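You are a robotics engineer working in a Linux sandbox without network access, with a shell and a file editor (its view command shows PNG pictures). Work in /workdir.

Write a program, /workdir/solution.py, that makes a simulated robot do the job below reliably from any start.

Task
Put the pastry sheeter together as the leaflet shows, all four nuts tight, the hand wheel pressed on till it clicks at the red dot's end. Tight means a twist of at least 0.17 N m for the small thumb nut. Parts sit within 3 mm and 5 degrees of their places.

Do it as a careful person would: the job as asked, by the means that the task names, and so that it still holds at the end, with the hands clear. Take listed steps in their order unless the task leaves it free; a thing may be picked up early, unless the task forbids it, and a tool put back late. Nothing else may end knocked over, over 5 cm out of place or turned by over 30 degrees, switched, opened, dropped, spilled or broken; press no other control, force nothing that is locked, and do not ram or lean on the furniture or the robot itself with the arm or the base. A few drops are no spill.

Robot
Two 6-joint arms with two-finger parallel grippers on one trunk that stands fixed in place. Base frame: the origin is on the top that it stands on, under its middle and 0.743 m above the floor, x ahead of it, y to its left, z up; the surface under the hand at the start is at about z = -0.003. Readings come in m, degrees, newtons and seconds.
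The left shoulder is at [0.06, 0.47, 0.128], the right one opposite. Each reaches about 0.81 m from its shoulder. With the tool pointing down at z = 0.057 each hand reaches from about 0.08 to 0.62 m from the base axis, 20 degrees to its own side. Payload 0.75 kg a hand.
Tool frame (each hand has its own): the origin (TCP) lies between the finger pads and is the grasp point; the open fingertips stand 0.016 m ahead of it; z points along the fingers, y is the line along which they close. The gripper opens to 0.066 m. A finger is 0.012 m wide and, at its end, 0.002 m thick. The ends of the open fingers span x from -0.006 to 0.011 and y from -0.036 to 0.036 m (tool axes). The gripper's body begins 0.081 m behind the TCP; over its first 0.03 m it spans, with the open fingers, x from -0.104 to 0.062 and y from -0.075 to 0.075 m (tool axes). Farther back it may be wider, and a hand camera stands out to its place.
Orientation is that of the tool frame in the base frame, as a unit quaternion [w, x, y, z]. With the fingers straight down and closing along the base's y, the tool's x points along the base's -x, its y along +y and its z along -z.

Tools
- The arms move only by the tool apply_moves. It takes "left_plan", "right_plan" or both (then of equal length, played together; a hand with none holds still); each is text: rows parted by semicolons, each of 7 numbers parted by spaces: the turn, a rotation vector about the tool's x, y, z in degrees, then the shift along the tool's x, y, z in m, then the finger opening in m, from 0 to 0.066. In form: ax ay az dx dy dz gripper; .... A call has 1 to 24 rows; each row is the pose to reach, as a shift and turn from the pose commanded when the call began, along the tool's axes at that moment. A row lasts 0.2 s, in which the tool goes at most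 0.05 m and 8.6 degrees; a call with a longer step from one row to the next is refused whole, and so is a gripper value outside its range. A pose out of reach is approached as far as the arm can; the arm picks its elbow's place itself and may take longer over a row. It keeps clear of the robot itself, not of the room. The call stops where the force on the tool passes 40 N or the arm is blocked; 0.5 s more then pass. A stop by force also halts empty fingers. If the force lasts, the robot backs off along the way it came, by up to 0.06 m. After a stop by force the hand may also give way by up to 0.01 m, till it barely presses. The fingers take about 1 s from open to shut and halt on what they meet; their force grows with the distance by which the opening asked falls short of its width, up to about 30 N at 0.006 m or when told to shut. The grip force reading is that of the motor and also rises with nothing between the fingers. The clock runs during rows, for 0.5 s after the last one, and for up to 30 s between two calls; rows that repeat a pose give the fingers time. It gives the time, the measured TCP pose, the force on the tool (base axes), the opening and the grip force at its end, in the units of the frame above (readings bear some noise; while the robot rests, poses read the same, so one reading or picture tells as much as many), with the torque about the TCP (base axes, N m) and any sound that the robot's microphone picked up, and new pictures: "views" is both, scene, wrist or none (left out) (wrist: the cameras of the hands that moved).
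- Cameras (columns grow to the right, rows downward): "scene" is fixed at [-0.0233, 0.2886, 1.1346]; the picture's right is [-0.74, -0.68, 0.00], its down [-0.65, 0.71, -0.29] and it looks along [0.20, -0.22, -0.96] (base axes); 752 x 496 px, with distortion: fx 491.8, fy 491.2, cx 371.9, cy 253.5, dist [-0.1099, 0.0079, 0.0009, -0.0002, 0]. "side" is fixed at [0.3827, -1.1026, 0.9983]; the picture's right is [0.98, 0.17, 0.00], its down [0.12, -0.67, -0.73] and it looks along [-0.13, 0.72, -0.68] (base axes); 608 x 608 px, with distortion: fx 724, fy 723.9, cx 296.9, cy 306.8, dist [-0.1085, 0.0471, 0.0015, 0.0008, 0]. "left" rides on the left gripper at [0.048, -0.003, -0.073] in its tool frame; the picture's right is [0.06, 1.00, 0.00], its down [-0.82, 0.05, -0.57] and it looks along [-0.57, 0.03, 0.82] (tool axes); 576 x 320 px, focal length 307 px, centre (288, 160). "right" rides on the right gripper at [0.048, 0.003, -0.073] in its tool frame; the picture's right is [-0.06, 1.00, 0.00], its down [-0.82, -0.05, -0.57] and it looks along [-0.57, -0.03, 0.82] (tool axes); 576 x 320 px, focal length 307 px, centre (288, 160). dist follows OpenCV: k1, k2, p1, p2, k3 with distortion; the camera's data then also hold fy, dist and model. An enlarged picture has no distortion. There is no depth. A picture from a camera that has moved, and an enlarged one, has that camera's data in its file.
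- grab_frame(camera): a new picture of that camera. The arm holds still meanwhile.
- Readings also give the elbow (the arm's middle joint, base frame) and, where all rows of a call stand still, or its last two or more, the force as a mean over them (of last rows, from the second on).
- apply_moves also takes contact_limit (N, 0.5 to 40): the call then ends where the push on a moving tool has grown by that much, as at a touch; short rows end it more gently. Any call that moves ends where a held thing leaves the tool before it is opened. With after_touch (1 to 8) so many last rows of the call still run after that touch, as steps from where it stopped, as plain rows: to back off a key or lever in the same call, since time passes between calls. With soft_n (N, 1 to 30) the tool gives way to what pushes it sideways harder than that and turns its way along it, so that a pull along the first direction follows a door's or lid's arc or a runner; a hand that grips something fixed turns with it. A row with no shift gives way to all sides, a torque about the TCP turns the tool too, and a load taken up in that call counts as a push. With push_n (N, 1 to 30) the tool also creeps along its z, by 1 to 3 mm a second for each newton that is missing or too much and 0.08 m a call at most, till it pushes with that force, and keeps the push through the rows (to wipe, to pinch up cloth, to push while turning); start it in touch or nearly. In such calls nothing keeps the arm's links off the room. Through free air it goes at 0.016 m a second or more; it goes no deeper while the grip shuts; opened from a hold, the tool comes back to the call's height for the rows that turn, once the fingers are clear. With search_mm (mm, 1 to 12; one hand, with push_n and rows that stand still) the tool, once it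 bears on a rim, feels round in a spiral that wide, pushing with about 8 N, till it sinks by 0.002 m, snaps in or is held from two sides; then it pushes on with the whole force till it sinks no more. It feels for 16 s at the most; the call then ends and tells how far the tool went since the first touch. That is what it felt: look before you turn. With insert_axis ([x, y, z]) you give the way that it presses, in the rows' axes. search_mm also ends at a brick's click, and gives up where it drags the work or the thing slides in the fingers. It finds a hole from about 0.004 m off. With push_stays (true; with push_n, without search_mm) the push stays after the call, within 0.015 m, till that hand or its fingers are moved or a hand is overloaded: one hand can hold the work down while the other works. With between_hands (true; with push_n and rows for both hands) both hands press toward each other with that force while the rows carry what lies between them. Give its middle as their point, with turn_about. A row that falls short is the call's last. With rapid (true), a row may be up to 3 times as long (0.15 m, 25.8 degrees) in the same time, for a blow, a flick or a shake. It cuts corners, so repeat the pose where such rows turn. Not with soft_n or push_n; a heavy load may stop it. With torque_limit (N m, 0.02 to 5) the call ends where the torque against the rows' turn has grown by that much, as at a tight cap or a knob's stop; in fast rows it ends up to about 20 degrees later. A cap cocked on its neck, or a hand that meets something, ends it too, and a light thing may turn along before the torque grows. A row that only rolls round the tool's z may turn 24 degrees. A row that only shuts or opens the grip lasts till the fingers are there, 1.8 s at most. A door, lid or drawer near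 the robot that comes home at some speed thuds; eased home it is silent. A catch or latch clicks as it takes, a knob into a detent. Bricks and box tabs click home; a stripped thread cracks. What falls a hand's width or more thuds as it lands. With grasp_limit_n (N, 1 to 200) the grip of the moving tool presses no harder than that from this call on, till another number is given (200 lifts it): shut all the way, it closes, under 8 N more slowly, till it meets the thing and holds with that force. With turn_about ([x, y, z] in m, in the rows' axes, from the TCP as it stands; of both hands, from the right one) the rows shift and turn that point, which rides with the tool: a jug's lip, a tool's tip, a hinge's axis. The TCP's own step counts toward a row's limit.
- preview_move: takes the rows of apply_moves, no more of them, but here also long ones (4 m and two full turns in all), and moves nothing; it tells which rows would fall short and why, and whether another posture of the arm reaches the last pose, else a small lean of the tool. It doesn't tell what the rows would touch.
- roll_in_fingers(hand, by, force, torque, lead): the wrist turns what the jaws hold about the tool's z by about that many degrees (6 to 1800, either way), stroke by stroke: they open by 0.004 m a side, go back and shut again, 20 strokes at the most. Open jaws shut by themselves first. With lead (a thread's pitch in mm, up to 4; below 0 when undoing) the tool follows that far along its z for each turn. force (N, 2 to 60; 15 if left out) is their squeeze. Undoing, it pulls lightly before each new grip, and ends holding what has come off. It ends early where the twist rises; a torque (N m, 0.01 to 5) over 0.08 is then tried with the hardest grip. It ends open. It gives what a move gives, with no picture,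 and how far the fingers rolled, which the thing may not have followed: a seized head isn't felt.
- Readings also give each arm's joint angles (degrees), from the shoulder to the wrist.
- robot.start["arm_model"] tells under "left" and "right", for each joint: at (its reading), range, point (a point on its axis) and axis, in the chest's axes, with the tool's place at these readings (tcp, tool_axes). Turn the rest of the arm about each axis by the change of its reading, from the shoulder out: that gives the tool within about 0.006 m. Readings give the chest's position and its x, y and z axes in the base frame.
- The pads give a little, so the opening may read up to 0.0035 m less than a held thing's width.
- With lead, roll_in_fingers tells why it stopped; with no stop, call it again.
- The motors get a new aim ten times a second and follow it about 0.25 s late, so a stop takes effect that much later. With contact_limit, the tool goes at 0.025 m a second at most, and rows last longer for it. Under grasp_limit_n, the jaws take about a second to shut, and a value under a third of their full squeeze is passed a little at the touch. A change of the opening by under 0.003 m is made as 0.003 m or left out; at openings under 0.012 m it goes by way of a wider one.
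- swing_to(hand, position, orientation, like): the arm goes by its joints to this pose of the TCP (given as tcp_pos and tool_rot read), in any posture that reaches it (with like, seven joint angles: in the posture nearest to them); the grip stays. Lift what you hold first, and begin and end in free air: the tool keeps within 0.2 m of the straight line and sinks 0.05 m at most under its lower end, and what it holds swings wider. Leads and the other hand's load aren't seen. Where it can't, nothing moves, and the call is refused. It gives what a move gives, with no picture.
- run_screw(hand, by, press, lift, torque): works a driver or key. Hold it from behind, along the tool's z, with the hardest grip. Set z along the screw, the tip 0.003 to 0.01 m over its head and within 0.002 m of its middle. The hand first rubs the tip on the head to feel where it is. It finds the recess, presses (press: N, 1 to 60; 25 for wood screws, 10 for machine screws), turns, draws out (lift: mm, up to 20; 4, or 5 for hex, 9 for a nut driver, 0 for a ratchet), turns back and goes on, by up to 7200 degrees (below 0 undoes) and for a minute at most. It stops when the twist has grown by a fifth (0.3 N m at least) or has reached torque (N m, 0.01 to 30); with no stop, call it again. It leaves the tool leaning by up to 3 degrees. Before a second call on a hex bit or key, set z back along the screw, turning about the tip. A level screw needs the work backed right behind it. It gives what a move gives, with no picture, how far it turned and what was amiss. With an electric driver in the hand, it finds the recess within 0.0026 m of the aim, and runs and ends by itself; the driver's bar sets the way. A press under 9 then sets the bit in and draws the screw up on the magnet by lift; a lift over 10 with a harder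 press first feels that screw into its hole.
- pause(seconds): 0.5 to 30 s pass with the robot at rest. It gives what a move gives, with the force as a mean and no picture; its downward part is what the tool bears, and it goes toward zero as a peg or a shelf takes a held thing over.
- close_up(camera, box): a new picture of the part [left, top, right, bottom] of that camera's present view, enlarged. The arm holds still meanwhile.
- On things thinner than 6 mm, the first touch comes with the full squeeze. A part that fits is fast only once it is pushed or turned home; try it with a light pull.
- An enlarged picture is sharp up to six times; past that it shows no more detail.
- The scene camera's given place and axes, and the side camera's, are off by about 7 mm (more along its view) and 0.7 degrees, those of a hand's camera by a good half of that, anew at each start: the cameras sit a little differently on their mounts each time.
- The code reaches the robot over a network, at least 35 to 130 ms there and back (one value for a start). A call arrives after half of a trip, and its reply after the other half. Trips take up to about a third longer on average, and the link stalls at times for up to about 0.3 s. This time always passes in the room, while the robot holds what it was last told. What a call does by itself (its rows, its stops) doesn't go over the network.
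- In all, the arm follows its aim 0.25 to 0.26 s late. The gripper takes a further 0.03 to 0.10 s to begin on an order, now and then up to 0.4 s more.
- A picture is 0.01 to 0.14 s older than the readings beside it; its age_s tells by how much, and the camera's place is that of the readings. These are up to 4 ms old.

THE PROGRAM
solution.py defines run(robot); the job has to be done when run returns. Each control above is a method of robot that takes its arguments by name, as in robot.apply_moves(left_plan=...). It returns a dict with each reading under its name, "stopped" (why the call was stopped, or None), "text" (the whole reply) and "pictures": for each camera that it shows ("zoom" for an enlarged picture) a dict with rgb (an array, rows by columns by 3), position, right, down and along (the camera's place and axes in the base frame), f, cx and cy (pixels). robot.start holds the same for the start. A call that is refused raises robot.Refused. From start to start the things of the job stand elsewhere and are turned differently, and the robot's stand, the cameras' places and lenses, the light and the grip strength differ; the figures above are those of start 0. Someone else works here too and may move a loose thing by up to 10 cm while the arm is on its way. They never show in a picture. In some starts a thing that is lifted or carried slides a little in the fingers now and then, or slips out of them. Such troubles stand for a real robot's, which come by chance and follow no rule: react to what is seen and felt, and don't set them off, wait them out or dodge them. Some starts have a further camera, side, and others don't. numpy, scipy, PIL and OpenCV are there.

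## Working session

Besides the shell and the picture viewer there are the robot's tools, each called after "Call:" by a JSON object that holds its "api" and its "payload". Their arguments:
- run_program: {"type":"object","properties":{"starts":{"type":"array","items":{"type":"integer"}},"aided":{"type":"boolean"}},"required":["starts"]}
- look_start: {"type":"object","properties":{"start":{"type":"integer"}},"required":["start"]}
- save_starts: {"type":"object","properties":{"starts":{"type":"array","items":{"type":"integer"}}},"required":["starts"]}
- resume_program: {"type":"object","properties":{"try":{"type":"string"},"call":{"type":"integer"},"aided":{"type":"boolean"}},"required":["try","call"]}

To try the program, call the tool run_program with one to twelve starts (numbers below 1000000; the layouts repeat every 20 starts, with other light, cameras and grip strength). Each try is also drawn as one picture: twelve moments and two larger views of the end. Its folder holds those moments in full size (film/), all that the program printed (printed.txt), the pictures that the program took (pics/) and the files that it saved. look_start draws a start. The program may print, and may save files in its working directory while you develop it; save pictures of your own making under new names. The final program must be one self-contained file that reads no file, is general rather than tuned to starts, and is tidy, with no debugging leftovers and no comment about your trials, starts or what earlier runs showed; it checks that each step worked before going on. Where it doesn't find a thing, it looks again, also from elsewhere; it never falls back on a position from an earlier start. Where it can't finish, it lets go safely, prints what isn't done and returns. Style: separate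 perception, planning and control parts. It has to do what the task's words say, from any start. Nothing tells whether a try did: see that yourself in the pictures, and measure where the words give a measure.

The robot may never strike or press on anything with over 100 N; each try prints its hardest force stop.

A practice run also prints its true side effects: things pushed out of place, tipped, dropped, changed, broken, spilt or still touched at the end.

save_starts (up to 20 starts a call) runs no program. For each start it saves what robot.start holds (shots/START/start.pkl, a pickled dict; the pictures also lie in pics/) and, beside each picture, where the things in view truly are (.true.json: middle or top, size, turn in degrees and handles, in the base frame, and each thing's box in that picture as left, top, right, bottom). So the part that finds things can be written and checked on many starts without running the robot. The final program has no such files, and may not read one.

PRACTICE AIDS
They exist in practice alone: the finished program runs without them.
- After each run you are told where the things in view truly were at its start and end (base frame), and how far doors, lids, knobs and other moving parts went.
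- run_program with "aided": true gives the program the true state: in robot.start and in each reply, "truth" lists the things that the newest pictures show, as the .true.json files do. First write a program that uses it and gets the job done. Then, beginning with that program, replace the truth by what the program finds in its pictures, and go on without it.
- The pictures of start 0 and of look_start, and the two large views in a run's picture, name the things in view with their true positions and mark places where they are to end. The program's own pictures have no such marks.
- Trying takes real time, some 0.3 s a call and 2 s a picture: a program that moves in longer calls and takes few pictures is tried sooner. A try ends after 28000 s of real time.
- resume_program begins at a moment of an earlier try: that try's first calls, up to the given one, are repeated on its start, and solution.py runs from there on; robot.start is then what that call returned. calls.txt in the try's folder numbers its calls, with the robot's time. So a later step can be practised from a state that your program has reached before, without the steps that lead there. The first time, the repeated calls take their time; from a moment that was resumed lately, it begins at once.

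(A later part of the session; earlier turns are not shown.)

```bash
cd /workdir && wc -l src/* && cat src/f_eyes.py
```

```text
   138 src/a_geom.py
   190 src/b_solids.py
   163 src/c_parts.py
    96 src/c_qarm.py
   247 src/c_rkit.py
   300 src/d_track.py
   189 src/e_find.py
   102 src/f_calib.py
   370 src/f_eyes.py
   510 src/g_plan.py
   203 src/h_arm.py
   383 src/i_hand.py
   311 src/k_job.py
  3202 total
FRAME_SEEN = 0.33   # the least score of a true fit of the frame in a hand's camera


def turning_step(shape):
    return 360 / round(shape.radius / (0.65 * MM) + 2)


def lying_doubt(thing, millimetres):
    """The covariance of a thing on the table whose place is known this well."""
    degrees = min(7, 0.7 * millimetres * MM / thing.shape.radius / DEG)
    if thing.propped:
        tilt = 1.5 * millimetres
        return carried(inverse(thing.where) @ shift(thing.middle), spread((tilt, tilt, degrees), millimetres))
    doubt = carried(pose(thing.where[:3, :3].T), spread((0.7, 0.7, degrees), (millimetres, millimetres, 1.5)))
    return doubt + spread({"wheel": (8, 4, 0), "guard": (3, 0, 0)}.get(thing.kind, 0), 0)


def propped_up(picture, thing, screens):
    """The same thing as it would be if it rested on what is next to it."""
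    sight = picture.camera[:3, 3] - thing.middle
    other = replace(thing, where=shift(7 * MM * sight / sight[2]) @ thing.where, doubt=3.0, propped=True)
    other.where = locate([picture], [(thing.shape, SAME)], other.where, lying_doubt(other, 6), screens, count=6).where
    return other


def upside_down(thing):
    return replace(thing, where=thing.where @ turn(EX, 180, thing.shape.middle))


def face_of(thing):
    part = PARTS[thing.kind]
    return int(np.argmax([max((face @ twin)[2, :3] @ thing.where[2, :3] for twin in part.twins) for face in part.faces]))


def certainty(fit, picture, shape, screens):
    """From 0 to 1: is the thing that a model has been fitted to truly of that kind?"""
    return (fit.score + fit.closure) / 2 * colour_agreement(picture, hues(picture), shape, fit.where, screens)


def tell_rollers_apart(picture, white, steel, screens):
    """Gives the white roller the place of the brighter one; tells whether the difference is plain."""
    shades = [main_shade(picture, hues(picture), white.shape, roller.where, screens) for roller in (white, steel)]
    contrast = shades[0][0] - shades[1][0] if all(shades) else 0
    if contrast < 0:
        white.where, steel.where = steel.where, white.where
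    return abs(contrast) > 0.1


def shows_hollow(picture, pan):
    """The pan has the same outline either way up, but only its inside shows creases."""
    xs, ys = (np.arange(5 * MM - half, half - 5 * MM, 0.5 * MM) for half in pan.shape.high[:2])
    points = pan.top + xs[:, None, None] * pan.where[:3, 0] + ys[:, None] * pan.where[:3, 1]
    shades = np.log(picture.sample(picture.tones, picture.pixels(points))[..., 0] + 10)
    return any(np.abs(np.median(rows[4:] - 2 * rows[2:-2] + rows[:-4], 1)).max() > 0.055 for rows in (shades, shades.T))


def shows_collar(picture, nut):
    """The face that a nut's knurled body turns upward is blank round the hole, unless it has the collar."""
    ring = np.linspace(0.5, 0.85, 9)[:, None] * np.exp(1j * DEG * np.arange(0, 360, 6)) * nut.shape.high[0]
    height = nut.shape.high[2] * (0.25 if face_of(nut) else 1)
    points = moved(nut.where, np.dstack([ring.real, ring.imag, np.full(ring.shape, height)]))
    shades = np.log(picture.sample(picture.tones, picture.pixels(points))[..., 0] + 10)
    return np.quantile(np.ptp(shades, axis=0), 0.7)


class Eyes:
    """Keeps the world up to date from the fixed cameras and those of the hands."""
    TABLE = (-0.14, 0.9), (-0.62, 0.62)

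    def __init__(self, robot, world, arms):
        self.robot, self.world, self.arms = robot, world, arms
        self.corrections = {name: SAME for name in ("scene", "side") if name in robot.start["pictures"]}

    def whole(self, name, camera=None):
        return Picture(self.robot.grab_frame(camera=name)["pictures"][name], camera)

    def enlarged(self, name, wide, low, high):
        size = wide.size * np.clip(((high - low) / wide.size).max(), 0.17, 0.999)
        low = np.clip((low + high - size) / 2, 0, wide.size - size - 0.01)
        reply = self.robot.close_up(camera=name, box=np.r_[low, low + size].tolist())
        return Picture(reply["pictures"]["zoom"], wide.camera)

    def hand_picture(self, arm):
        return self.whole(arm.hand, arm.tool @ arm.mount)

    def close_to(self, arm, wide, points, margin):
        pixels = wide.pixels(points)
        return self.enlarged(arm.hand, wide, pixels.min(0) - margin, pixels.max(0) + margin)

    def overview(self, name="scene"):
        """A search of the table as a fixed camera sees it, the robot itself ruled out."""
        wide = self.whole(name)
        wide.camera = self.corrections[name] @ wide.told
        pictures = [wide]
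        for corner in itertools.product((0, 0.32, 0.64), repeat=2):
            grid = wide.size * (corner + np.array(list(itertools.product(np.linspace(0, 0.36, 6), repeat=2))))
            if (np.abs(wide.on_level(grid, 0)[:, :2] - (0.31, 0)) < (0.41, 0.58)).all(1).any():
                pictures.append(self.enlarged(name, wide, grid[0], grid[-1]))
        return self.search(plan_view(pictures, *self.TABLE, self.world.level))

    def survey(self, arm, point):
        """The same for the table round a point, as a hand's camera sees it."""
        return self.search(plan_view([self.hand_picture(arm)], *(point[:2, None] + (-0.17, 0.17)), self.world.level))

    def search(self, view):
        search = Search(view, self.world.level)
        for shape, where, _ in fixtures():
            search.rule_out(shape, where)
        for arm in self.arms.values():
            search.rule_out(arm_shape(arm.hand, arm.joints, 30), SAME)
            search.rule_out(hand_at(arm.width), arm.tool)
        return search

    def find_frame(self):
        """Finds the leaflet and the frame, and from that the kit's size, roughly."""
        world = self.world
        for name in 2 * list(self.corrections):
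            search = self.overview(name)
            score, size, where = search.find_with_size("leaflet", spun([turn(EZ, -15)], 1.5, 30))
            if score > 0.15:
                world.leaflet = Thing("leaflet", shape_of("leaflet", size), where, 10)
                search.rule_out(world.leaflet.shape, where)
            score, size, where = search.find_with_size("frame", spun([SAME], 5, 180))
            if score > 0.2:
                world.kit = Kit(size)
                world.frame = Thing("frame", world.kit.shape("frame"), where)
                return search.view
        raise Setback("the frame is nowhere to be seen")

    def true_up(self, name, search):
        """Corrects a fixed camera's pose by the frame, whose place the hands have measured."""
        where = self.world.frame.where
        doubt = carried(inverse(where) @ search.view.camera, spread(0.6, 6))
        fit = locate([search.view], self.world.assembly(), where, doubt)
        if fit.score > 0.2:
            self.corrections[name] = where @ inverse(fit.where)

    def is_gone(self, search, thing):
        """Whether a thing's place is in plain view without the thing."""
        fit = fit_edges([search.view], [(thing.shape, SAME)], thing.where, lying_doubt(thing, 3), reaches=(6, 4, 2))
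        covered = silhouette(search.view, thing.shape, thing.where) > 0
        return (covered.any() and search.taken[covered].mean() < 0.2
                and fit.closure * colour_agreement(search.view, search.shades, thing.shape, fit.where) < 0.1)

    def on_stand(self, search, kind):
        """Finds a stand together with the parts that it bears; the stand comes last."""
        kit = self.world.kit
        places = {name: kit.sized(T) for name, T in STANDS[kind].items() if self.world.missing(name)} | {kind: SAME}
        first = next(iter(places.values()))
        members = [(kit.shape(name), inverse(first) @ T) for name, T in places.items()]
        for fit in search.find(members, spun([first], turning_step(members[0][0])))[:2]:
            if fit.score > 0.2:
                where = search.grounded(fit.where @ inverse(first), SAME)
                yield [Thing(name, kit.shape(name), where @ T) for name, T in places.items()]

    def on_table(self, search, kind, faces, count):
        """Things that may be of this kind and lie on one of these faces, the likeliest first."""
        kit, found = self.world.kit, []
        shape = kit.shape(kind)
        for face in faces:
            lie = kit.lie(kind, face)
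            span = 360 / sum(angle_between((lie @ twin)[2, :3], lie[2, :3]) < 1 for twin in kit.twins(kind))
            found += [(fit.score, Thing(kind, shape, search.grounded(fit.where, lie)))
                      for fit in search.find([(shape, SAME)], spun([lie], turning_step(shape), span), count)]
        return [thing for score, thing in sorted(found, key=lambda entry: -entry[0]) if score > 0.2]

    def lies_near(self, pictures, kind, point, screens):
        """For each of its faces, the likeliest way for a part to lie on it near a point."""
        level, half = self.world.level, self.world.kit.shape(kind).radius + 0.035
        search = Search(plan_view(pictures, *(point[:2, None] + (-half, half)), level, half / 170), level)
        for shape, where, _ in screens:
            search.rule_out(shape, where)
        return [thing for face in PARTS[kind].faces for thing in self.on_table(search, kind, [face], 0)[:1]]

    def candidates(self, search, kind, any_face, tried):
        """Groups of things that may hold a missing part of this kind, the likeliest first.

        The places that have been tried are left out, and new ones added."""
        world = self.world
        stand = next((name for name, parts in STANDS.items() if kind in parts), None)
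        if stand and not any(thing.kind == stand for thing in world.stands):
            yield from self.on_stand(search, stand)
        for thing in self.on_table(search, kind, PARTS[kind].faces[:None if any_face else 1], world.missing(kind)):
            is_new = all(np.linalg.norm(thing.middle - place) > 0.015 + 0.4 * thing.shape.radius for place in tried)
            if is_new and world.has_room_for(thing, 12 * MM):
                tried.append(thing.middle)
                yield [thing]

    def screens(self, picture, arm, but):
        other = self.arms[OTHER[arm.hand]]
        screens = [(hand_at(other.width), other.tool, 3 * MM)] + fingers_in(picture, arm)
        if other.held not in (but, None):
            screens.append((other.held.shape, other.tool @ other.hold, 3 * MM))
        return screens + [(shape, where, 0.0) for shape, where, _ in self.world.bodies(but)]

    def pictures_of(self, arm, things):
        wide = self.hand_picture(arm)
        margin = 0.025 * wide.f / gap(wide.camera, things[0].where)[0]
        close = self.close_to(arm, wide, np.vstack([moved(t.where, t.shape.points) for t in things]), margin)
        return wide, close, self.screens(wide, arm, things[0])

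    def identify(self, arms, things):
        """Checks that a stand and its parts are about where they are thought to be, and
        gives them at their true poses. Each of the arms looks from another side."""
        first = things[0]
        for arm in arms:
            wide, close, screens = self.pictures_of(arm, things)
            members = [(thing.shape, inverse(first.where) @ thing.where) for thing in things]
            fit = locate([close], members, first.where, lying_doubt(first, 9), screens, count=6)
            if certainty(fit, wide, first.shape, screens) < 0.3:
                continue
            correction = levelled(fit.where, first.where) @ inverse(first.where)
            for thing in things:
                thing.where, thing.doubt = correction @ thing.where, 2.0
            if things[1].kind == "steel roller" and not tell_rollers_apart(wide, *things[:2], screens):
                continue
            for thing in things[:-1]:
                around = screens + [(other.shape, other.where, 0.0) for other in things if other is not thing]
                thing.where = locate([close], [(thing.shape, SAME)], thing.where, lying_doubt(thing, 2), around).where
                if thing.kind == "steel roller":
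                    self.is_turned_round(close, thing, thing.where, around)
            return things
        return []

    def recognise(self, arms, thing):
        """The same for a part on the table, which may lie on any of its faces. One view will do
        for a part that plainly lies as usual; else two must agree."""
        merits, certainties, best = {}, {}, None
        for count, arm in enumerate(arms):
            wide, close, screens = self.pictures_of(arm, [thing])
            if not best or max(certainties[best]) < 0.2:
                options = self.lies_near([wide, close], thing.kind, thing.middle, screens) + [replace(thing)]
                options += [propped_up(close, option, screens) for option in options
                            if self.world.room_round(option) < 4 * MM]
                merits = {option: 0.04 * (face_of(option) == 0) for option in options}
                certainties = {option: [] for option in options}
            for option in merits:
                fit = locate([close], [(option.shape, SAME)], option.where, lying_doubt(option, option.doubt), screens)
                option.where, option.doubt = fit.where if option.propped else levelled(fit.where, option.where), 2.0
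                fit.score -= 0.1 * option.propped
                sure = certainty(fit, wide, option.shape, screens) * self.world.has_room_for(option, 5 * MM)
                merits[option] += 0.75 * fit.score + 0.25 * fit.closure + 0.2 * np.log(fit.count + 1) - (sure < 0.2)
                certainties[option].append(sure)
            best = max(merits, key=merits.get)
            is_plain = face_of(best) == 0 and not best.propped and min(certainties[best]) > 0.45 and all(
                merits[best] > merit + 0.12 for option, merit in merits.items() if face_of(option))
            ayes = sum(sure > 0.3 for sure in certainties[best])
            if is_plain or ayes > 1:
                is_mistaken = best.kind == "pan" and shows_hollow(close, best) != (face_of(best) == 0)
                return [upside_down(best) if is_mistaken else best]
            if count and not ayes:
                break
        return []

    def is_turned_round(self, picture, roller, where, screens):
        """Weighs up which of the steel roller's ends is the long one, and corrects its pose."""
        kit = self.world.kit
        screens = screens + [(kit.shape("white roller"), where, -2 * MM)]
        for (side, T), (length, end) in itertools.product(zip((1, -1), HALF_TURN), ((1, "long end"), (-1, "short end"))):
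            fit = fit_edges([picture], [(kit.shape(end), SAME)], where @ T, spread(0.2, 0.3), screens, reaches=(3, 2))
            roller.proof += side * length * fit.score
        if roller.proof >= 0:
            return False
        roller.where, roller.proof = roller.where @ HALF_TURN[1], -roller.proof
        return True

    def sight(self, arm, thing, last):
        """Where a loose thing is by this arm's reckoning, from close by."""
        picture = self.hand_picture(arm)
        screens = self.screens(picture, arm, thing)
        fit = locate([picture], [(thing.shape, SAME)], thing.where, lying_doubt(thing, 3), screens, last=last)
        if certainty(fit, picture, thing.shape, screens) < 0.22:
            self.world.forget(thing)
            raise Setback(f"the {thing.kind} is not where it was")
        if thing.kind == "steel roller" and self.is_turned_round(picture, thing, fit.where, screens):
            raise Setback("the steel roller lies the other way round")
        return fit.where

    def sight_offered(self, arm, giver, last):
        """The same for what the other hand holds out, whose fingers may hide most of it."""
        picture, thing = self.hand_picture(arm), giver.held
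        members = [(thing.shape, SAME), (finger_shape(round(giver.width / MM)), inverse(giver.hold))]
        fit = locate([picture], members, thing.where, spread(2, 3), fingers_in(picture, arm), last=last)
        if fit.score < 0.2:
            raise Setback(f"the {thing.kind} is not seen in the other hand")
        return fit.where

    def sight_frame(self, arm, pictures, prior, millimetres):
        """Where the frame is by this arm's reckoning."""
        screens = self.screens(pictures[0], arm, self.world.frame)
        if arm.held:
            screens.append((arm.held.shape, arm.tool @ arm.hold, 0.5 * MM))
        doubt = carried(inverse(prior) @ arm.tool, spread(0.22 * millimetres, millimetres))
        return locate(pictures, self.world.assembly(), prior, doubt, screens, count=2, most=40)


@dataclass(eq=False)
class Belief:
    where: np.ndarray
    doubt: np.ndarray
    score: float = 0.0
    rest: np.ndarray = None     # the step that the last view put down to the camera's place
    count: int = 0              # of the edge points in that view


def seat_beliefs(place, farthest):
    """A part is taken to be in its place unless a picture speaks clearly for its having stuck on the way."""
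    return [Belief(place, spread(0.7, 0.6))] + [Belief(shift(far * EZ) @ place, spread(3, 1.5), -0.12)
                                                for far in np.arange(4 * MM, farthest + 6 * MM, 5 * MM)]


@dataclass(eq=False)
class View:
    """A picture of a part, and what may hide it."""
    picture: Picture
    shape: Shape
    screens: list

    @staticmethod
    def bias(picture, where):
        return depth_doubt(picture, where, 0.01) + spread(0.4, 0.2)

    def refine(self, belief, slack=0, origin=SAME, unsure=0):
        """A belief in the light of this picture. The belief may count from an origin, whose
        error adds the covariance unsure to that of the part."""
        prior = origin @ belief.where
        doubt = belief.doubt + unsure + self.bias(self.picture, prior)
        fit = locate([self.picture], [(self.shape, SAME)], prior, doubt, self.screens, slack=slack)
        stiffness = np.linalg.inv(doubt)
        pull, gain = stiffness @ to_step(inverse(prior) @ fit.where), belief.doubt @ stiffness
        return Belief(belief.where @ from_step(belief.doubt @ pull),
                      belief.doubt - gain @ (doubt - fit.covariance) @ gain.T,
                      belief.score + fit.score - 0.002 * fit.strain ** 2, np.dot(unsure, pull), fit.count)


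class Watch:
    """The camera of a hand at rest, trained on the frame. All poses here are in the frame."""

    def __init__(self, eyes, arm):
        self.eyes, self.arm, self.world = eyes, arm, eyes.world
        frame, wide = self.world.frame, eyes.hand_picture(arm)
        close = eyes.close_to(arm, wide, moved(frame.where, frame.shape.points), 5)
        fit = eyes.sight_frame(arm, [wide, close], frame.where, 2.5)
        if fit.score < FRAME_SEEN:
            self.world.frame_is_sure = False
            raise Setback("the frame is not where it was")
        self.wide = wide.taken_from(inverse(fit.where) @ wide.camera)

    def look(self, thing, where, screens):
        """A view of a part that is about here, trued up by the frame beside it."""
        picture = self.eyes.close_to(self.arm, self.wide, moved(where, thing.shape.points), 25)
        screens, rest = screens + fingers_in(picture, self.arm), self.world.assembly(but=thing)
        nudge = fit_edges([picture], rest, SAME, spread((0.03, 0.03, 0.3), (0.5, 0.5, 0.2)),
                          screens + [(thing.shape, where, 2 * MM)])
        if nudge.strain > 1.5:
            self.wide = self.wide.taken_from(inverse(nudge.where) @ self.wide.camera)
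            self.world.frame.where = levelled(self.world.frame.where @ nudge.where, self.world.frame.where)
        return View(picture.taken_from(inverse(nudge.where) @ picture.camera), thing.shape,
                    screens + [(shape, T, 0.0) for shape, T in rest])

    def examine(self, thing, beliefs, screens):
        """Tries some beliefs of where a part sits; tells whether it is seen as one of them has it."""
        view = self.look(thing, thing.where, screens)
        tried = [view.refine(belief, belief.doubt) for belief in beliefs]
        best = max(tried, key=lambda belief: belief.score * min(1, belief.count / (0.7 * tried[0].count + 1)))
        if best.score > 0.27:
            thing.where = best.where
        return best.score > 0.27
```

```bash
cd /workdir && cat src/c_rkit.py && cat dev/t47.py
```

```text
# =============================================================================
# The kit: how each part is held, how it can lie and how it goes into its seat
# =============================================================================

@dataclass(eq=False)
class Grip:
    tool: np.ndarray    # the tool's pose in the part's axes
    width: float
    cost: float
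    seats: bool = True  # whether the part can be seated in this grip

    def squared(self, hold):
        """A thing's pose in the tool once the shut fingers have centred it between them."""
        return from_step(to_step(hold @ self.tool) * (0, 1, 0, 1, 0, 1)) @ inverse(self.tool)


def grips_round(point, closing, width, depth, cost=0.0, step=7.5, seats=True):
    """Grips from all round a closing line, the fingertips this deep past a point (mm)."""
    point, closing = np.asarray(point, float), np.asarray(closing, float)
    first = -EZ if abs(closing[2]) < 0.01 else -EX
    grips = []
    for angle in np.arange(0, 360, step):
        along = rotation(closing * angle * DEG) @ first
        axes = np.column_stack([np.cross(closing, along), closing, along])
        grips.append(Grip(pose(axes, (point + depth * along) * MM), width * MM, cost, seats))
    return grips


def turning_grips(points, closing, width, depth):
    """Grips that only serve to get a part off a wrong face, or into the other hand."""
    return [grip for point in points for s in SIDES
            for grip in grips_round(point, s * closing, width, depth, 0.7, 15, seats=False)]


def corner_grips(point, width, thickness):
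    """Turning grips askew across a slab, for a hand that must lean to reach it."""
    return [replace(grip, cost=1.5 + abs(skew) / 10) for skew in (-20, -10, 10, 20)
            for cos, sin in [(math.cos(skew * DEG), math.sin(skew * DEG))]
            for grip in grips_round(point, (0, cos, sin), width * cos + thickness * abs(sin),
                                    4 + abs(width * abs(sin) - thickness * cos) / 2, step=15, seats=False)
            if grip.tool[2, 2] < -0.6]


def at(x, y, z, yaw=0):
    return shift(np.array([x, y, z]) * MM) @ turn(EZ, yaw)


@dataclass(eq=False)
class Part:
    """All lengths are for a kit of the nominal size."""
    seats: list         # poses in the frame, one for each such part
    way: list           # poses from the seat that lead to it; the last is just clear of it
    play: tuple         # the errors that the last may have: degrees about x, y, z, then mm
    drops: tuple        # how far short of its seat it may be let go, mm
    grips: list         # with the fingertips, not the tool's origin, at their place
    twins: list         # the turns that leave it looking the same
    faces: list         # the turns that lay it on each face, the usual one first
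    steady: int = 1     # on so many of them it may be set down
    ways_round: list = None     # the turns that it may have in its seat, if not just its twins

    @property
    def outward(self):
        return unit(self.way[-1][:3, 3])

    def short_by(self, far):
        return pose(self.way[-1][:3, :3], far * self.outward)


HALF_TURN = [SAME, turn(EZ, 180)]
OVER, ON_X, ON_Y = turn(EX, 180), turn(EY, 90), turn(EX, 90)
BOARD_LEAN = turn(EX, -12)


def also_upside_down(height):
    return spun([SAME, turn(EX, 180, (0, 0, height * MM / 2))], 180)


def block_part(seat, height, depth, drops, twins, faces):
    grips = (grips_round((0, 0, height / 2), EX, 19, depth) + turning_grips([(8, 0, height / 2)], EY, 34.1, 5)
             + grips_round((0, 0, height / 2), EX, 19, depth - 6, 3, 15, seats=False))
    return Part([at(end * 85, 0, seat) for end in SIDES], [at(0, 0, z - seat) for z in (134, 115, 109)],
                (2.5, 1.2, 1.0, 0.5, 0.8, 1.5), drops, grips, twins, faces, steady=3)


def roller_part(seat, twins):
    grips = [grip for s in SIDES for grip in grips_round((0, 0, 0), s * EY, 36.2, 8) if grip.tool[2, 2] < 0]
    return Part([at(0, 0, seat)], [at(0, 0, 136 - seat), at(0, 0, 9)], (30, 0.8, 0.9, 0.9, 1.8, 2.5), (0,),
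                grips, spun(twins, 15, axis=EX), [SAME])


def wheel_part():
    rolls = spun([SAME], 30, axis=EX)
    grips = [grip for T in rolls for grip in grips_round((19, 0, 20.2), T[:3, 1], 12.1, 6, step=10)]
    grips += [replace(grip, tool=T @ grip.tool) for T in rolls for s in SIDES
              for grip in grips_round((0, 0, 22), s * EX, 11.4, 6, step=15) if grip.tool[2, 2] < -0.8]
    faces = [turn(EY, -90), turn(EY, 60)] + [turn(EY, -60) @ T for T in rolls[::2]] + rolls
    return Part([at(122, 0, 46)], [at(24, 0, 28), at(21, 0, 8), at(18, 0, 0)], (30, 1.5, 1.5, 1.5, 0.7, 0.7), (3,),
                grips, [SAME], faces, ways_round=spun([SAME], 15, axis=EX))


# In the order of the leaflet.
PARTS = {
    "pan": Part([at(0, 0, 12)], [at(0, 10, 124), at(0, 10, 45), at(0, 0, 6)], (3, 1.2, 0.8, 1.2, 1.2, 2), (0,),
                [grip for x in (0, -12, 12) for grip in grips_round((x, 0, 7.5), EY, 46, 4, abs(x) / 30)]
                + turning_grips([(45, 0, 6.5)], EY, 46, 2), HALF_TURN, [SAME, OVER]),
    "brass bearing": block_part(28, 18, 2, (*range(1, 24, 3), 28, 34, 40, 46), HALF_TURN, [SAME, ON_X, ON_Y, OVER]),
    "steel roller": roller_part(46, [SAME]),
    "blue block": block_part(46, 39, -3, (1, 5, 9), also_upside_down(39), [SAME, ON_X, ON_Y]),
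    "white roller": roller_part(85, HALF_TURN),
    "black bearing": block_part(85, 24.4, 2, (1, 4, 7), HALF_TURN, [SAME, ON_X, ON_Y, OVER]),
    "board": Part([at(0, 49, 12), at(0, -49, 12, 180)],
                  [at(0, 16, 42) @ BOARD_LEAN, at(0, 0, 17) @ BOARD_LEAN], (1.5, 1.2, 1, 1.1, 1.1, 1.3), (7,),
                  grips_round((0, 0, 45.3), EY, 56, 3) + turning_grips([(45, 0, 45.3)], EY, 56, 3)
                  + turning_grips([(45, -10, 13), (45, 10, 13)], EX, 18, 5) + corner_grips((0, 0, 45.3), 56, 8),
                  HALF_TURN, [SAME, turn(EX, 80.5), turn(EY, 81.6), OVER], steady=2),
    "guard": Part([at(0, -30.1, 74)], [at(0, 0, 58), at(0, 0, 39)], (2, 0.7, 0.7, 0.6, 1.2, 1.3), (1, 4),
                  grips_round((0, 0, 22), EY, 4, 4) + turning_grips([(40, 0, 22)], EY, 4, 4)
                  + turning_grips([(35, 0, 17.6)], EZ, 35.2, 1.7), also_upside_down(35.2), [ON_Y, SAME], steady=0),
    "bar": Part([at(end * 85, 0, 110.2) for end in SIDES], [at(0, 0, 36), at(0, 0, 20)],
                (2, 2.5, 1.2, 0.8, 0.8, 1.5), (1, 4),
                grips_round((0, 0, 5), EX, 18, 2) + grips_round((0, 0, 5), EX, 18, 0, 0.5)
                + turning_grips([(0, 26, 5)], EZ, 10, 4) + grips_round((0, 22, 5), EX, 18, 2, 3, 15, seats=False),
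                also_upside_down(10), [SAME, ON_X, ON_Y]),
    "nut": Part([at(end * 85, s * 26, 120.2) for end in SIDES for s in SIDES], [at(0, 0, 27), at(0, 0, 12)],
                (2, 2, 30, 0.8, 0.8, 1.5), (0,), grips_round((0, 0, 10), EX, 22.6, 4.5),
                spun([SAME], 15), [SAME, ON_Y, OVER, turn(EY, 43)], steady=2),
    "wheel": wheel_part(),
}

# The stands that some parts come in, and how they rest in them.
STANDS = {
    "wheel stand": {"wheel": at(2, 0, 35.6) @ turn(EY, 4.7)},
    "guard holder": {"guard": at(0, 0, 6)},
    "roller rest": {"white roller": at(0, 35, 23.9), "steel roller": at(0, -35, 23.9)},
}


class Kit:
    """The parts at the size that they have here."""

    def __init__(self, scale):
        self.scale = scale

    def shape(self, kind):
        return shape_of(kind, self.scale)

    def sized(self, T):
        return pose(T[:3, :3], self.scale * T[:3, 3])

    @functools.lru_cache(maxsize=None)
    def grips(self, kind):
        """The grips in which nothing but the pads touches the part."""
        grips = [replace(grip, tool=self.sized(grip.tool) @ shift(-FINGERTIP), width=grip.width * self.scale)
                 for grip in PARTS[kind].grips]
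        return [grip for grip in grips
                if self.shape(kind).gap_to(hand_at(grip.width + 4 * MM), grip.tool, 2 * MM) > 1 * MM]

    def twins(self, kind):
        return [self.sized(T) for T in PARTS[kind].twins]

    def ways_round(self, kind):
        return [self.sized(T) for T in PARTS[kind].ways_round or PARTS[kind].twins]

    def is_home(self, thing, seat):
        """Whether a part is in its seat, with a little to spare on the 3 mm and 5 degrees allowed."""
        turns = self.ways_round(thing.kind)
        steps = [to_step(inverse(seat @ T) @ thing.where)[:3] * np.less(PARTS[thing.kind].play[:3], 30) for T in turns]
        middle = np.mean([moved(T, thing.shape.middle) for T in turns], 0)
        return (np.linalg.norm(moved(thing.where, middle) - moved(seat, middle)) < 2.2 * MM
                and np.linalg.norm(steps, axis=1).min() < 3.5 * DEG)

    def lie(self, kind, face):
        """The pose in which a part lies with this turn on a level of zero."""
        return shift(-moved(face, self.shape(kind).points)[:, 2].min() * EZ) @ face


@dataclass(eq=False)
class Thing:
    kind: str
    shape: Shape
    where: np.ndarray   # in the room; in the frame once it is seated
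    doubt: float = 6.0  # mm
    proof: float = 0.0  # how much speaks for its lying this way round
    fast: bool = False  # whether it has been screwed tight or has clicked home
    propped: bool = False   # whether it has fallen onto something, and so need not lie level

    @property
    def middle(self):
        return moved(self.where, self.shape.middle)

    @property
    def top(self):
        return np.r_[self.middle[:2], moved(self.where, self.shape.points)[:, 2].max()]


class World:
    """What is known of the table and the things on it."""

    def __init__(self):
        self.level = -0.005     # of the table's top
        self.outward, self.extent = np.array([EX, EY, -EY]), np.array([0.6, 0.555, 0.555])     # known to be free of walls
        self.kit = self.frame = self.leaflet = None
        self.frame_is_sure = True
        self.loose, self.stands, self.seated = [], [], []
        self.last_seen = {}     # for each kind, where a hand last dealt with it
        self.mishaps = []       # tool poses at which a step has failed
        self.doubted = []       # places where what seemed the wanted part could not be picked up

    def assembly(self, but=None):
        return [(self.frame.shape, SAME)] + [(thing.shape, thing.where) for thing in self.seated if thing is not but]

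    def add(self, thing):
        (self.stands if thing.kind in STANDS else self.loose).append(thing)
        farthest = (moved(thing.where, thing.shape.points) @ self.outward.T).max(0)
        self.extent = np.maximum(self.extent, farthest + (0.015, 0.04, 0.04))

    def forget(self, thing):
        for things in (self.loose, self.stands, self.seated):
            if thing in things:
                things.remove(thing)

    def doubt(self, things):
        """These may have been mistaken for parts; the next search passes over them."""
        for thing in things:
            self.forget(thing)
            self.doubted.append(thing.middle)

    def has_room_for(self, thing, error):
        """Whether a thing, seen with this error, can truly be there."""
        return self.room_round(thing) > -error and moved(thing.where, thing.shape.points)[:, 2].min() > self.level - error

    def room_round(self, thing):
        back = inverse(thing.where)
        return min(thing.shape.gap_to(shape, back @ where, 10 * MM) for shape, where, _ in [*self.bodies(), fixtures()[0]])

    def missing(self, kind):
        return len(PARTS[kind].seats) - sum(thing.kind == kind for thing in self.loose + self.seated)

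    def bodies(self, but=None):
        """The shape and pose of everything but one thing, and the berth to give it."""
        bodies = [(thing.shape, thing.where, thing.doubt * MM)
                  for thing in self.loose + self.stands + [self.leaflet] if thing not in (but, None)]
        if self.frame not in (but, None):
            bodies += [(shape, self.frame.where @ T, 0.5 * MM) for shape, T in self.assembly(but)]
        return bodies


exec(open('/workdir/dev/lib.py').read())
merit=lambda f:.75*f.score+.25*f.closure+.2*np.log(f.count+1)
import collections; R=collections.defaultdict(list)
for run in sys.argv[1:]:
    r_,s_=run.split('.'); L=open(f'/workdir/runs/{int(r_):03d}_start{s_}/log.txt').read().split('\n'); F=fits_of(run); cur=[]
    for l in L:
        if (m:=re.search(r'fit#(\d+) (nut) s=([\d.]+)/([\d.]+) n=(\d+)',l)): cur.append((.75*float(m[3])+.25*float(m[4])+.2*np.log(int(m[5])+1),int(m[1])))
        elif 'fit#' not in l and ' > ' not in l:
            if cur and (m:=re.search(r'IDENT (nut).*face (\d)',l)) and int(m[2]) in (0,2 if m[1]=='nut' else 3):
                keys={}
                for me,n in sorted(cur): keys[F[n]['pics'][0]['key']]=n
                d=[]
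                for n in sorted(keys.values()):
                    r=thaw(F[n]); sh=r['members'][0][0]; T=r['where']
                    if abs(T[2,2])<.9: continue
                    d.append(shows_collar(r['pics'][0],Thing('nut',sh,T)))
                if d: R[m[1]].append((-max(d),f'{s_}#{n} f{m[2]}',np.round(d,2)))
            cur=[]
for k,v in R.items():
    v.sort(key=lambda x:x[0]); print(k,len(v),'median',v[len(v)//2][0]); print('   ',' | '.join(f'{b} {c}' for a,b,c in v[:12]))
```

```bash
cd /workdir && cat src/k_job.py && cat dev/x_go.py && cat dev/mk.sh
```

```text
# =============================================================================
# The job
# =============================================================================

MOST_STRIKING_FIRST = ("white roller", "board", "pan", "guard", "wheel", "blue block", "nut", "brass bearing",
                       "black bearing", "bar", "steel roller")


def parking_pose(hand):
    return shift((0.22, -0.455 * MIRROR[hand], 0.25)) @ turn(EY, 180)


class Job:
    def __init__(self, robot):
        self.robot, self.world = robot, World()
        self.arms = {hand: Arm(robot, hand) for hand in HANDS}
        self.eyes = Eyes(robot, self.world, self.arms)
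        self.handlers = {hand: Handler(arm, self.arms[OTHER[hand]], self.eyes) for hand, arm in self.arms.items()}

    def park(self, arm, room=None):
        if gap(arm.tool, parking_pose(arm.hand))[0] > 0.05:
            arm.travel(room or Room(self.world, more=self.arms[OTHER[arm.hand]].bodies()), parking_pose(arm.hand))

    def calibrate(self):
        """Looks at the frame from several postures of each arm."""
        world, eyes = self.world, self.eyes
        for arm in self.arms.values():
            wide = eyes.hand_picture(arm)
            tips = [moved(arm.tool, corners[corners[:, 2] > 0]) for corners in fingertips(round(arm.width / MM)).corners]
            arm.mount = true_mount([eyes.close_to(arm, wide, tip, 50) for tip in tips], arm.mount, arm.width)
        for hand in sorted(HANDS, key=lambda hand: MIRROR[hand] * self.arms[hand].tool[1, 3]):
            self.arms[hand].swing(parking_pose(hand))
        overview = eyes.find_frame()
        calibration = Calibration(world.kit, world.frame.where, overview)
        room = Room(world, margin=0.025)
        room.level += 0.08
        target = moved(world.frame.where, world.frame.shape.middle)
        for arm in self.arms.values():
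            postures = [joints_for(arm.hand, T) for distance in (0.32, 0.24)
                        for T in viewpoints(room, arm.hand, arm.mount, target, [distance])]
            for joints in spread_out(postures, 7):
                arm.travel(room, forward(arm.hand, joints))
                calibration.add(arm, eyes.whole(arm.hand, SAME))
            self.park(arm, room)
        calibration.finish(world, self.arms)
        for name in eyes.corrections:
            eyes.true_up(name, eyes.overview(name))

    def get_ready(self):
        self.calibrate()
        search, leaflet = self.overview(), self.world.leaflet
        if leaflet:
            leaflet.where, leaflet.doubt = search.grounded(self.eyes.corrections["scene"] @ leaflet.where, SAME), 6.0
            self.world.outward[0] = leaflet.where[:3, 0]
            self.world.extent[0] = leaflet.where[:3, 0] @ leaflet.where[:3, 3] + 0.195
        for kind in filter(self.world.missing, MOST_STRIKING_FIRST):
            self.take_stock(search, kind, False, [])
        self.look_for(MOST_STRIKING_FIRST)

    def aloft(self):
        """The room for a hand that keeps above whatever may lie on the table."""
        room = Room(self.world, margin=0.005)
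        room.level += 0.06
        return room

    def use(self, hand):
        for other in self.arms.values():
            if other.hand != hand:
                self.park(other)
        return self.arms[hand]

    def look_at(self, point, distances, count=2):
        """Brings a hand's camera to bear on a point, from another side each time."""
        room = self.aloft()
        options = [(posture_cost(hand, T) + 5 * room.share_hidden(point, moved(T, arm.mount[:3, 3])), hand, T)
                   for hand, arm in self.arms.items() if not arm.held
                   for T in itertools.islice(viewpoints(room, hand, arm.mount, point, distances), 25)]
        used = []
        for _ in range(count if options else 0):
            _, hand, tool = min(options, key=lambda option: option[0] + sum(
                np.divide(gap(self.arms[option[1]].tool, option[2]), (1, 200)))
                + sum(max(0, 3 - gap(T, option[2])[1] / 20) for T in used))
            used.append(tool)
            with contextlib.suppress(Setback):
                self.use(hand).travel(room, tool)
                yield self.arms[hand]

    def inspect(self, things):
        """Takes a closer look at what was seen from afar; gives what is truly there."""
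        distances = 0.2 + 0.6 * things[0].shape.radius + np.array([0, 0.06])
        arms = self.look_at(np.mean([thing.middle for thing in things], 0), distances, 3)
        return self.eyes.identify(arms, things) if things[1:] else self.eyes.recognise(arms, things[0])

    def overview(self, name="scene"):
        for arm in self.arms.values():
            self.park(arm)
        return self.eyes.overview(name)

    def take_stock(self, search, kind, any_face, tried):
        """Finds the parts of this kind that are not accounted for."""
        world = self.world
        for shape, where, _ in world.bodies():
            search.rule_out(shape, where)
        for things in itertools.islice(self.eyes.candidates(search, kind, any_face, tried), world.missing(kind) + 2):
            for thing in self.inspect(things):
                world.add(thing)
            if not world.missing(kind):
                return

    def searches(self, kinds):
        """Views of the table in which lost parts may be, the likeliest first."""
        world = self.world
        last = [np.r_[world.last_seen[kind][:2], world.level] for kind in kinds if kind in world.last_seen]
        near = (self.eyes.survey(arm, point) for point in last for arm in self.look_at(point, (0.26, 0.32), 3))
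        yield from itertools.islice(near, 1)
        search = self.overview()
        search.rule_out(world.frame.shape, world.frame.where)
        if world.leaflet:
            search.rule_out(world.leaflet.shape, world.leaflet.where)
        for thing in [thing for thing in world.loose + world.stands if self.eyes.is_gone(search, thing)]:
            world.forget(thing)
        yield search
        yield from near
        if "side" in self.eyes.corrections:
            yield self.overview("side")
        grid = [np.array((x, y, world.level)) for x in (0.02, 0.28, 0.52) for y in (-0.46, -0.23, 0, 0.23, 0.46)
                if x > 0.1 or abs(y) < 0.3]
        for point in sorted(grid, key=lambda point: sum(2 * np.linalg.norm(point - place) for place in last)
                            - search.share_hidden(point)):
            for arm in self.look_at(point, (0.28, 0.34), 1):
                yield self.eyes.survey(arm, point)

    def look_for(self, kinds):
        """Searches till these kinds are all there; whatever else is missing is noted on the way."""
        searches, tried = self.searches(kinds), {kind: list(self.world.doubted) for kind in PARTS}
        while any(map(self.world.missing, kinds)) and (search := next(searches, None)):
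            for kind in filter(self.world.missing, MOST_STRIKING_FIRST):
                self.take_stock(search, kind, True, tried[kind])

    def frame_guesses(self):
        world, last = self.world, self.world.frame.where
        yield last
        lie = pose(last[:3, :3], (0, 0, last[2, 3] - world.level))
        for name in self.eyes.corrections:
            for fit in self.overview(name).find(world.assembly(), spun([turn(EZ, -60) @ lie], 3, 120))[:2]:
                yield levelled(fit.where, last)

    def find_frame_again(self):
        """Tries one guess after another till two views of a hand's camera bear it out."""
        eyes, frame, last = self.eyes, self.world.frame, self.world.frame.where
        for frame.where in self.frame_guesses():
            ayes = 0
            for arm in self.look_at(frame.middle, (0.3, 0.36), 3):
                fit = eyes.sight_frame(arm, [eyes.hand_picture(arm)], frame.where, 2.5 if ayes else 6)
                if fit.score > FRAME_SEEN:
                    frame.where, ayes = levelled(fit.where, frame.where), ayes + 1
                if ayes > 1:
                    self.world.frame_is_sure = True
                    return
        frame.where = last
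        raise Setback("the frame is nowhere to be seen")

    def holder(self):
        return next((handler for handler in self.handlers.values() if handler.arm.held), None)

    def plan(self, kind, seat):
        world = self.world
        if not world.frame_is_sure:
            self.find_frame_again()
        if holder := self.holder():
            thing, hold = holder.arm.held, holder.hold()
            return next_step(world, [(thing, hold)], seat) or parking_step(world, thing, hold)
        self.look_for([kind])
        return next_step(world, [(thing, thing.where) for thing in world.loose if thing.kind == kind], seat)

    def carry_out(self, step):
        handler, partner = self.handlers[step.hand], self.handlers[OTHER[step.hand]]
        self.use(partner.hand if step.action == "take over" else step.hand)
        if step.action == "pick up":
            handler.pick_up(step)
        elif step.action == "set down":
            handler.set_down(step)
        elif step.action == "take over":
            partner.offer(step)
            handler.take_over(step)
        elif not handler.seat(step) and step.thing.kind != "nut":
            self.press_home(step.thing, step.where @ step.twin)

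    def get_clear(self):
        for handler in self.handlers.values():
            with contextlib.suppress(Setback):
                handler.get_clear()

    def put_down(self):
        """Lays whatever is held on the table, where it is to be looked at afresh."""
        with contextlib.suppress(Setback):
            if (holder := self.holder()) and (step := parking_step(self.world, holder.arm.held, holder.hold())):
                self.carry_out(step)
                self.world.forget(step.thing)
                self.world.last_seen[step.thing.kind] = step.thing.middle

    def recover(self, step, setback):
        """Takes note of a step that has failed, and gets the hands clear."""
        world = self.world
        if step:
            world.mishaps.append(step.tool(world))
            world.last_seen[step.thing.kind] = self.arms[step.hand].tool[:3, 3]
        if isinstance(setback, Knock) or (step and step.action == "seat"):
            world.frame_is_sure = False
        self.get_clear()
        if holder := self.holder():
            holder.failures += 1
            if holder.failures > 3 or isinstance(setback, Askew):
                self.put_down()

    def press_down(self, point, newtons, give):
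        """Presses on the assembly with the hand that stands better for it."""
        room, place = Room(self.world), moved(self.world.frame.where, point)
        arm = self.use(min(HANDS, key=lambda hand: pressing_pose(room, hand, place)[0]))
        with contextlib.suppress(Setback):
            self.handlers[arm.hand].press_down(point, newtons, give)
        self.get_clear()

    def look_in_frame(self, thing, seat):
        """Looks afresh where a part sits; gives by how much it is short of its seat."""
        world, part = self.world, PARTS[thing.kind]
        beliefs = seat_beliefs(seat, (part.drops[-1] + 10) * MM)
        for arm in self.look_at(moved(world.frame.where, thing.middle), (0.2, 0.26), 4):
            try:
                if Watch(self.eyes, arm).examine(thing, beliefs, []):
                    return (thing.middle - moved(seat, thing.shape.middle)) @ part.outward
            except Setback:
                self.find_frame_again()
        world.forget(thing)
        raise Setback(f"the {thing.kind} is not in its place")

    def press_home(self, thing, seat):
        """Presses down a part that has stuck. If that does not help, it is to be taken out again."""
        world = self.world
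        for newtons in (12, 20, None):
            short = self.look_in_frame(thing, seat)
            if world.kit.is_home(thing, seat):
                return
            if newtons:
                self.press_down(thing.top, newtons, short)
        where = world.frame.where @ thing.where
        if next_step(world, [(thing, where)], min(map(world.kit.sized, PARTS[thing.kind].seats),
                                                  key=lambda T: gap(T, seat)[0])):
            world.forget(thing)
            world.add(replace(thing, where=where))
            raise Setback(f"the {thing.kind} does not sit as it should")

    def fit(self, kind, seat):
        """Takes a part to its seat step by step, planning anew after each."""
        world, fruitless, failed = self.world, 0, []
        world.mishaps, world.doubted = [], []
        for _ in range(40):
            step = None
            try:
                step = self.plan(kind, seat)
                if step:
                    self.carry_out(step)
            except Setback as setback:
                self.recover(step, setback)
                if step and step.action == "pick up":
                    failed.append(step.thing)
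                    world.doubt([thing for thing in world.loose if failed.count(thing) > 2])
                continue
            if step and step.action == "seat":
                return
            if step is None:
                fruitless, unreachable = fruitless + 1, [thing for thing in world.loose if thing.kind == kind]
                if fruitless > 3:
                    break
                world.doubted *= bool(unreachable)
                world.doubt(unreachable)
        raise Setback(f"no {kind} could be brought to its place")

    def assemble(self):
        self.get_ready()
        for kind in PARTS:
            for seat in vacant_seats(self.world, kind):
                self.fit(kind, seat)

    def wind_up(self):
        self.get_clear()
        self.put_down()
        for arm in self.arms.values():
            with contextlib.suppress(Setback):
                self.park(arm)

    def shortcomings(self):
        seated = self.world.seated
        left = {kind: len(part.seats) - sum(thing.kind == kind for thing in seated) for kind, part in PARTS.items()}
        return ([f"{count} x {kind} not fitted" for kind, count in left.items() if count]
                + [f"a {thing.kind} is not fast" for thing in seated if thing.kind in ("nut", "wheel") and not thing.fast]
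                + [f"a {thing.kind} does not sit right" for thing in seated if not any(
                    self.world.kit.is_home(thing, self.world.kit.sized(seat)) for seat in PARTS[thing.kind].seats)])


def run(robot):
    job = Job(robot)
    try:
        job.assemble()
    except (Setback, robot.Refused) as trouble:
        print(f"Stopped early: {trouble}.")
    job.wind_up()
    undone = job.shortcomings()
    print(f"Not done: {'; '.join(undone)}." if undone else "The sheeter is put together.")


_run,_ready,_fit,_Job=run,Job.get_ready,Job.fit,Job
def ready(job):
    if not BLOB: _ready(job); checkpoint(job,'survey')
def fit(job,kind,seat):
    D.setbacks=0
    t=_fit(job,kind,seat); checkpoint(job,f'{len(job.world.seated)} {kind}'); return t
Job.get_ready,Job.fit=ready,fit
def run(robot):
    global Job
    robot=Spy(robot)
    try:
        job=restore(robot,BLOB) if BLOB else _Job(robot)
        Job=lambda r:job
        _run(robot); log('END',job.shortcomings()); final_truth(job)
    except Exception: log('CRASH',traceback.format_exc())
def final_truth(job):
    w=job.world; out={}
    for name in job.eyes.corrections:
        p=job.eyes.whole(name); px=p.pixels(moved(w.frame.where,w.frame.shape.points))
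        save('end_'+name,job.eyes.enlarged(name,p,px.min(0)-22,px.max(0)+22).rgb)
    pickle.dump((world_state(w),D.truth),open('end.pkl','wb'))
#!/bin/bash
# usage: mk.sh [tail [run.start checkpoint-prefix]]   builds solution.py
cd /workdir; if [ -z "$1" ]; then cat src/[a-y]_*.py > solution.py; else cat src/[a-y]_*.py dev/z_debug.py dev/x_$1.py > solution.py
python3 - "$2" "$3" <<'P' >> solution.py
import sys,pickle,glob,base64,zlib
if not sys.argv[1]: print('BLOB=None'); sys.exit()
a,_,b=sys.argv[1].partition('.'); d=sorted(glob.glob(f'runs/{int(a):03d}_start{b or "*"}'))[0]; f=open(d+'/states.pkl','rb')
while True:
    s=pickle.load(f)
    if s[1].split()[0]==sys.argv[2]: break
print('BLOB=',base64.b64encode(zlib.compress(pickle.dumps(s)))); print('resume',d,s[0],file=sys.stderr)
P
fi; python3 -m py_compile solution.py && wc -l solution.py
```

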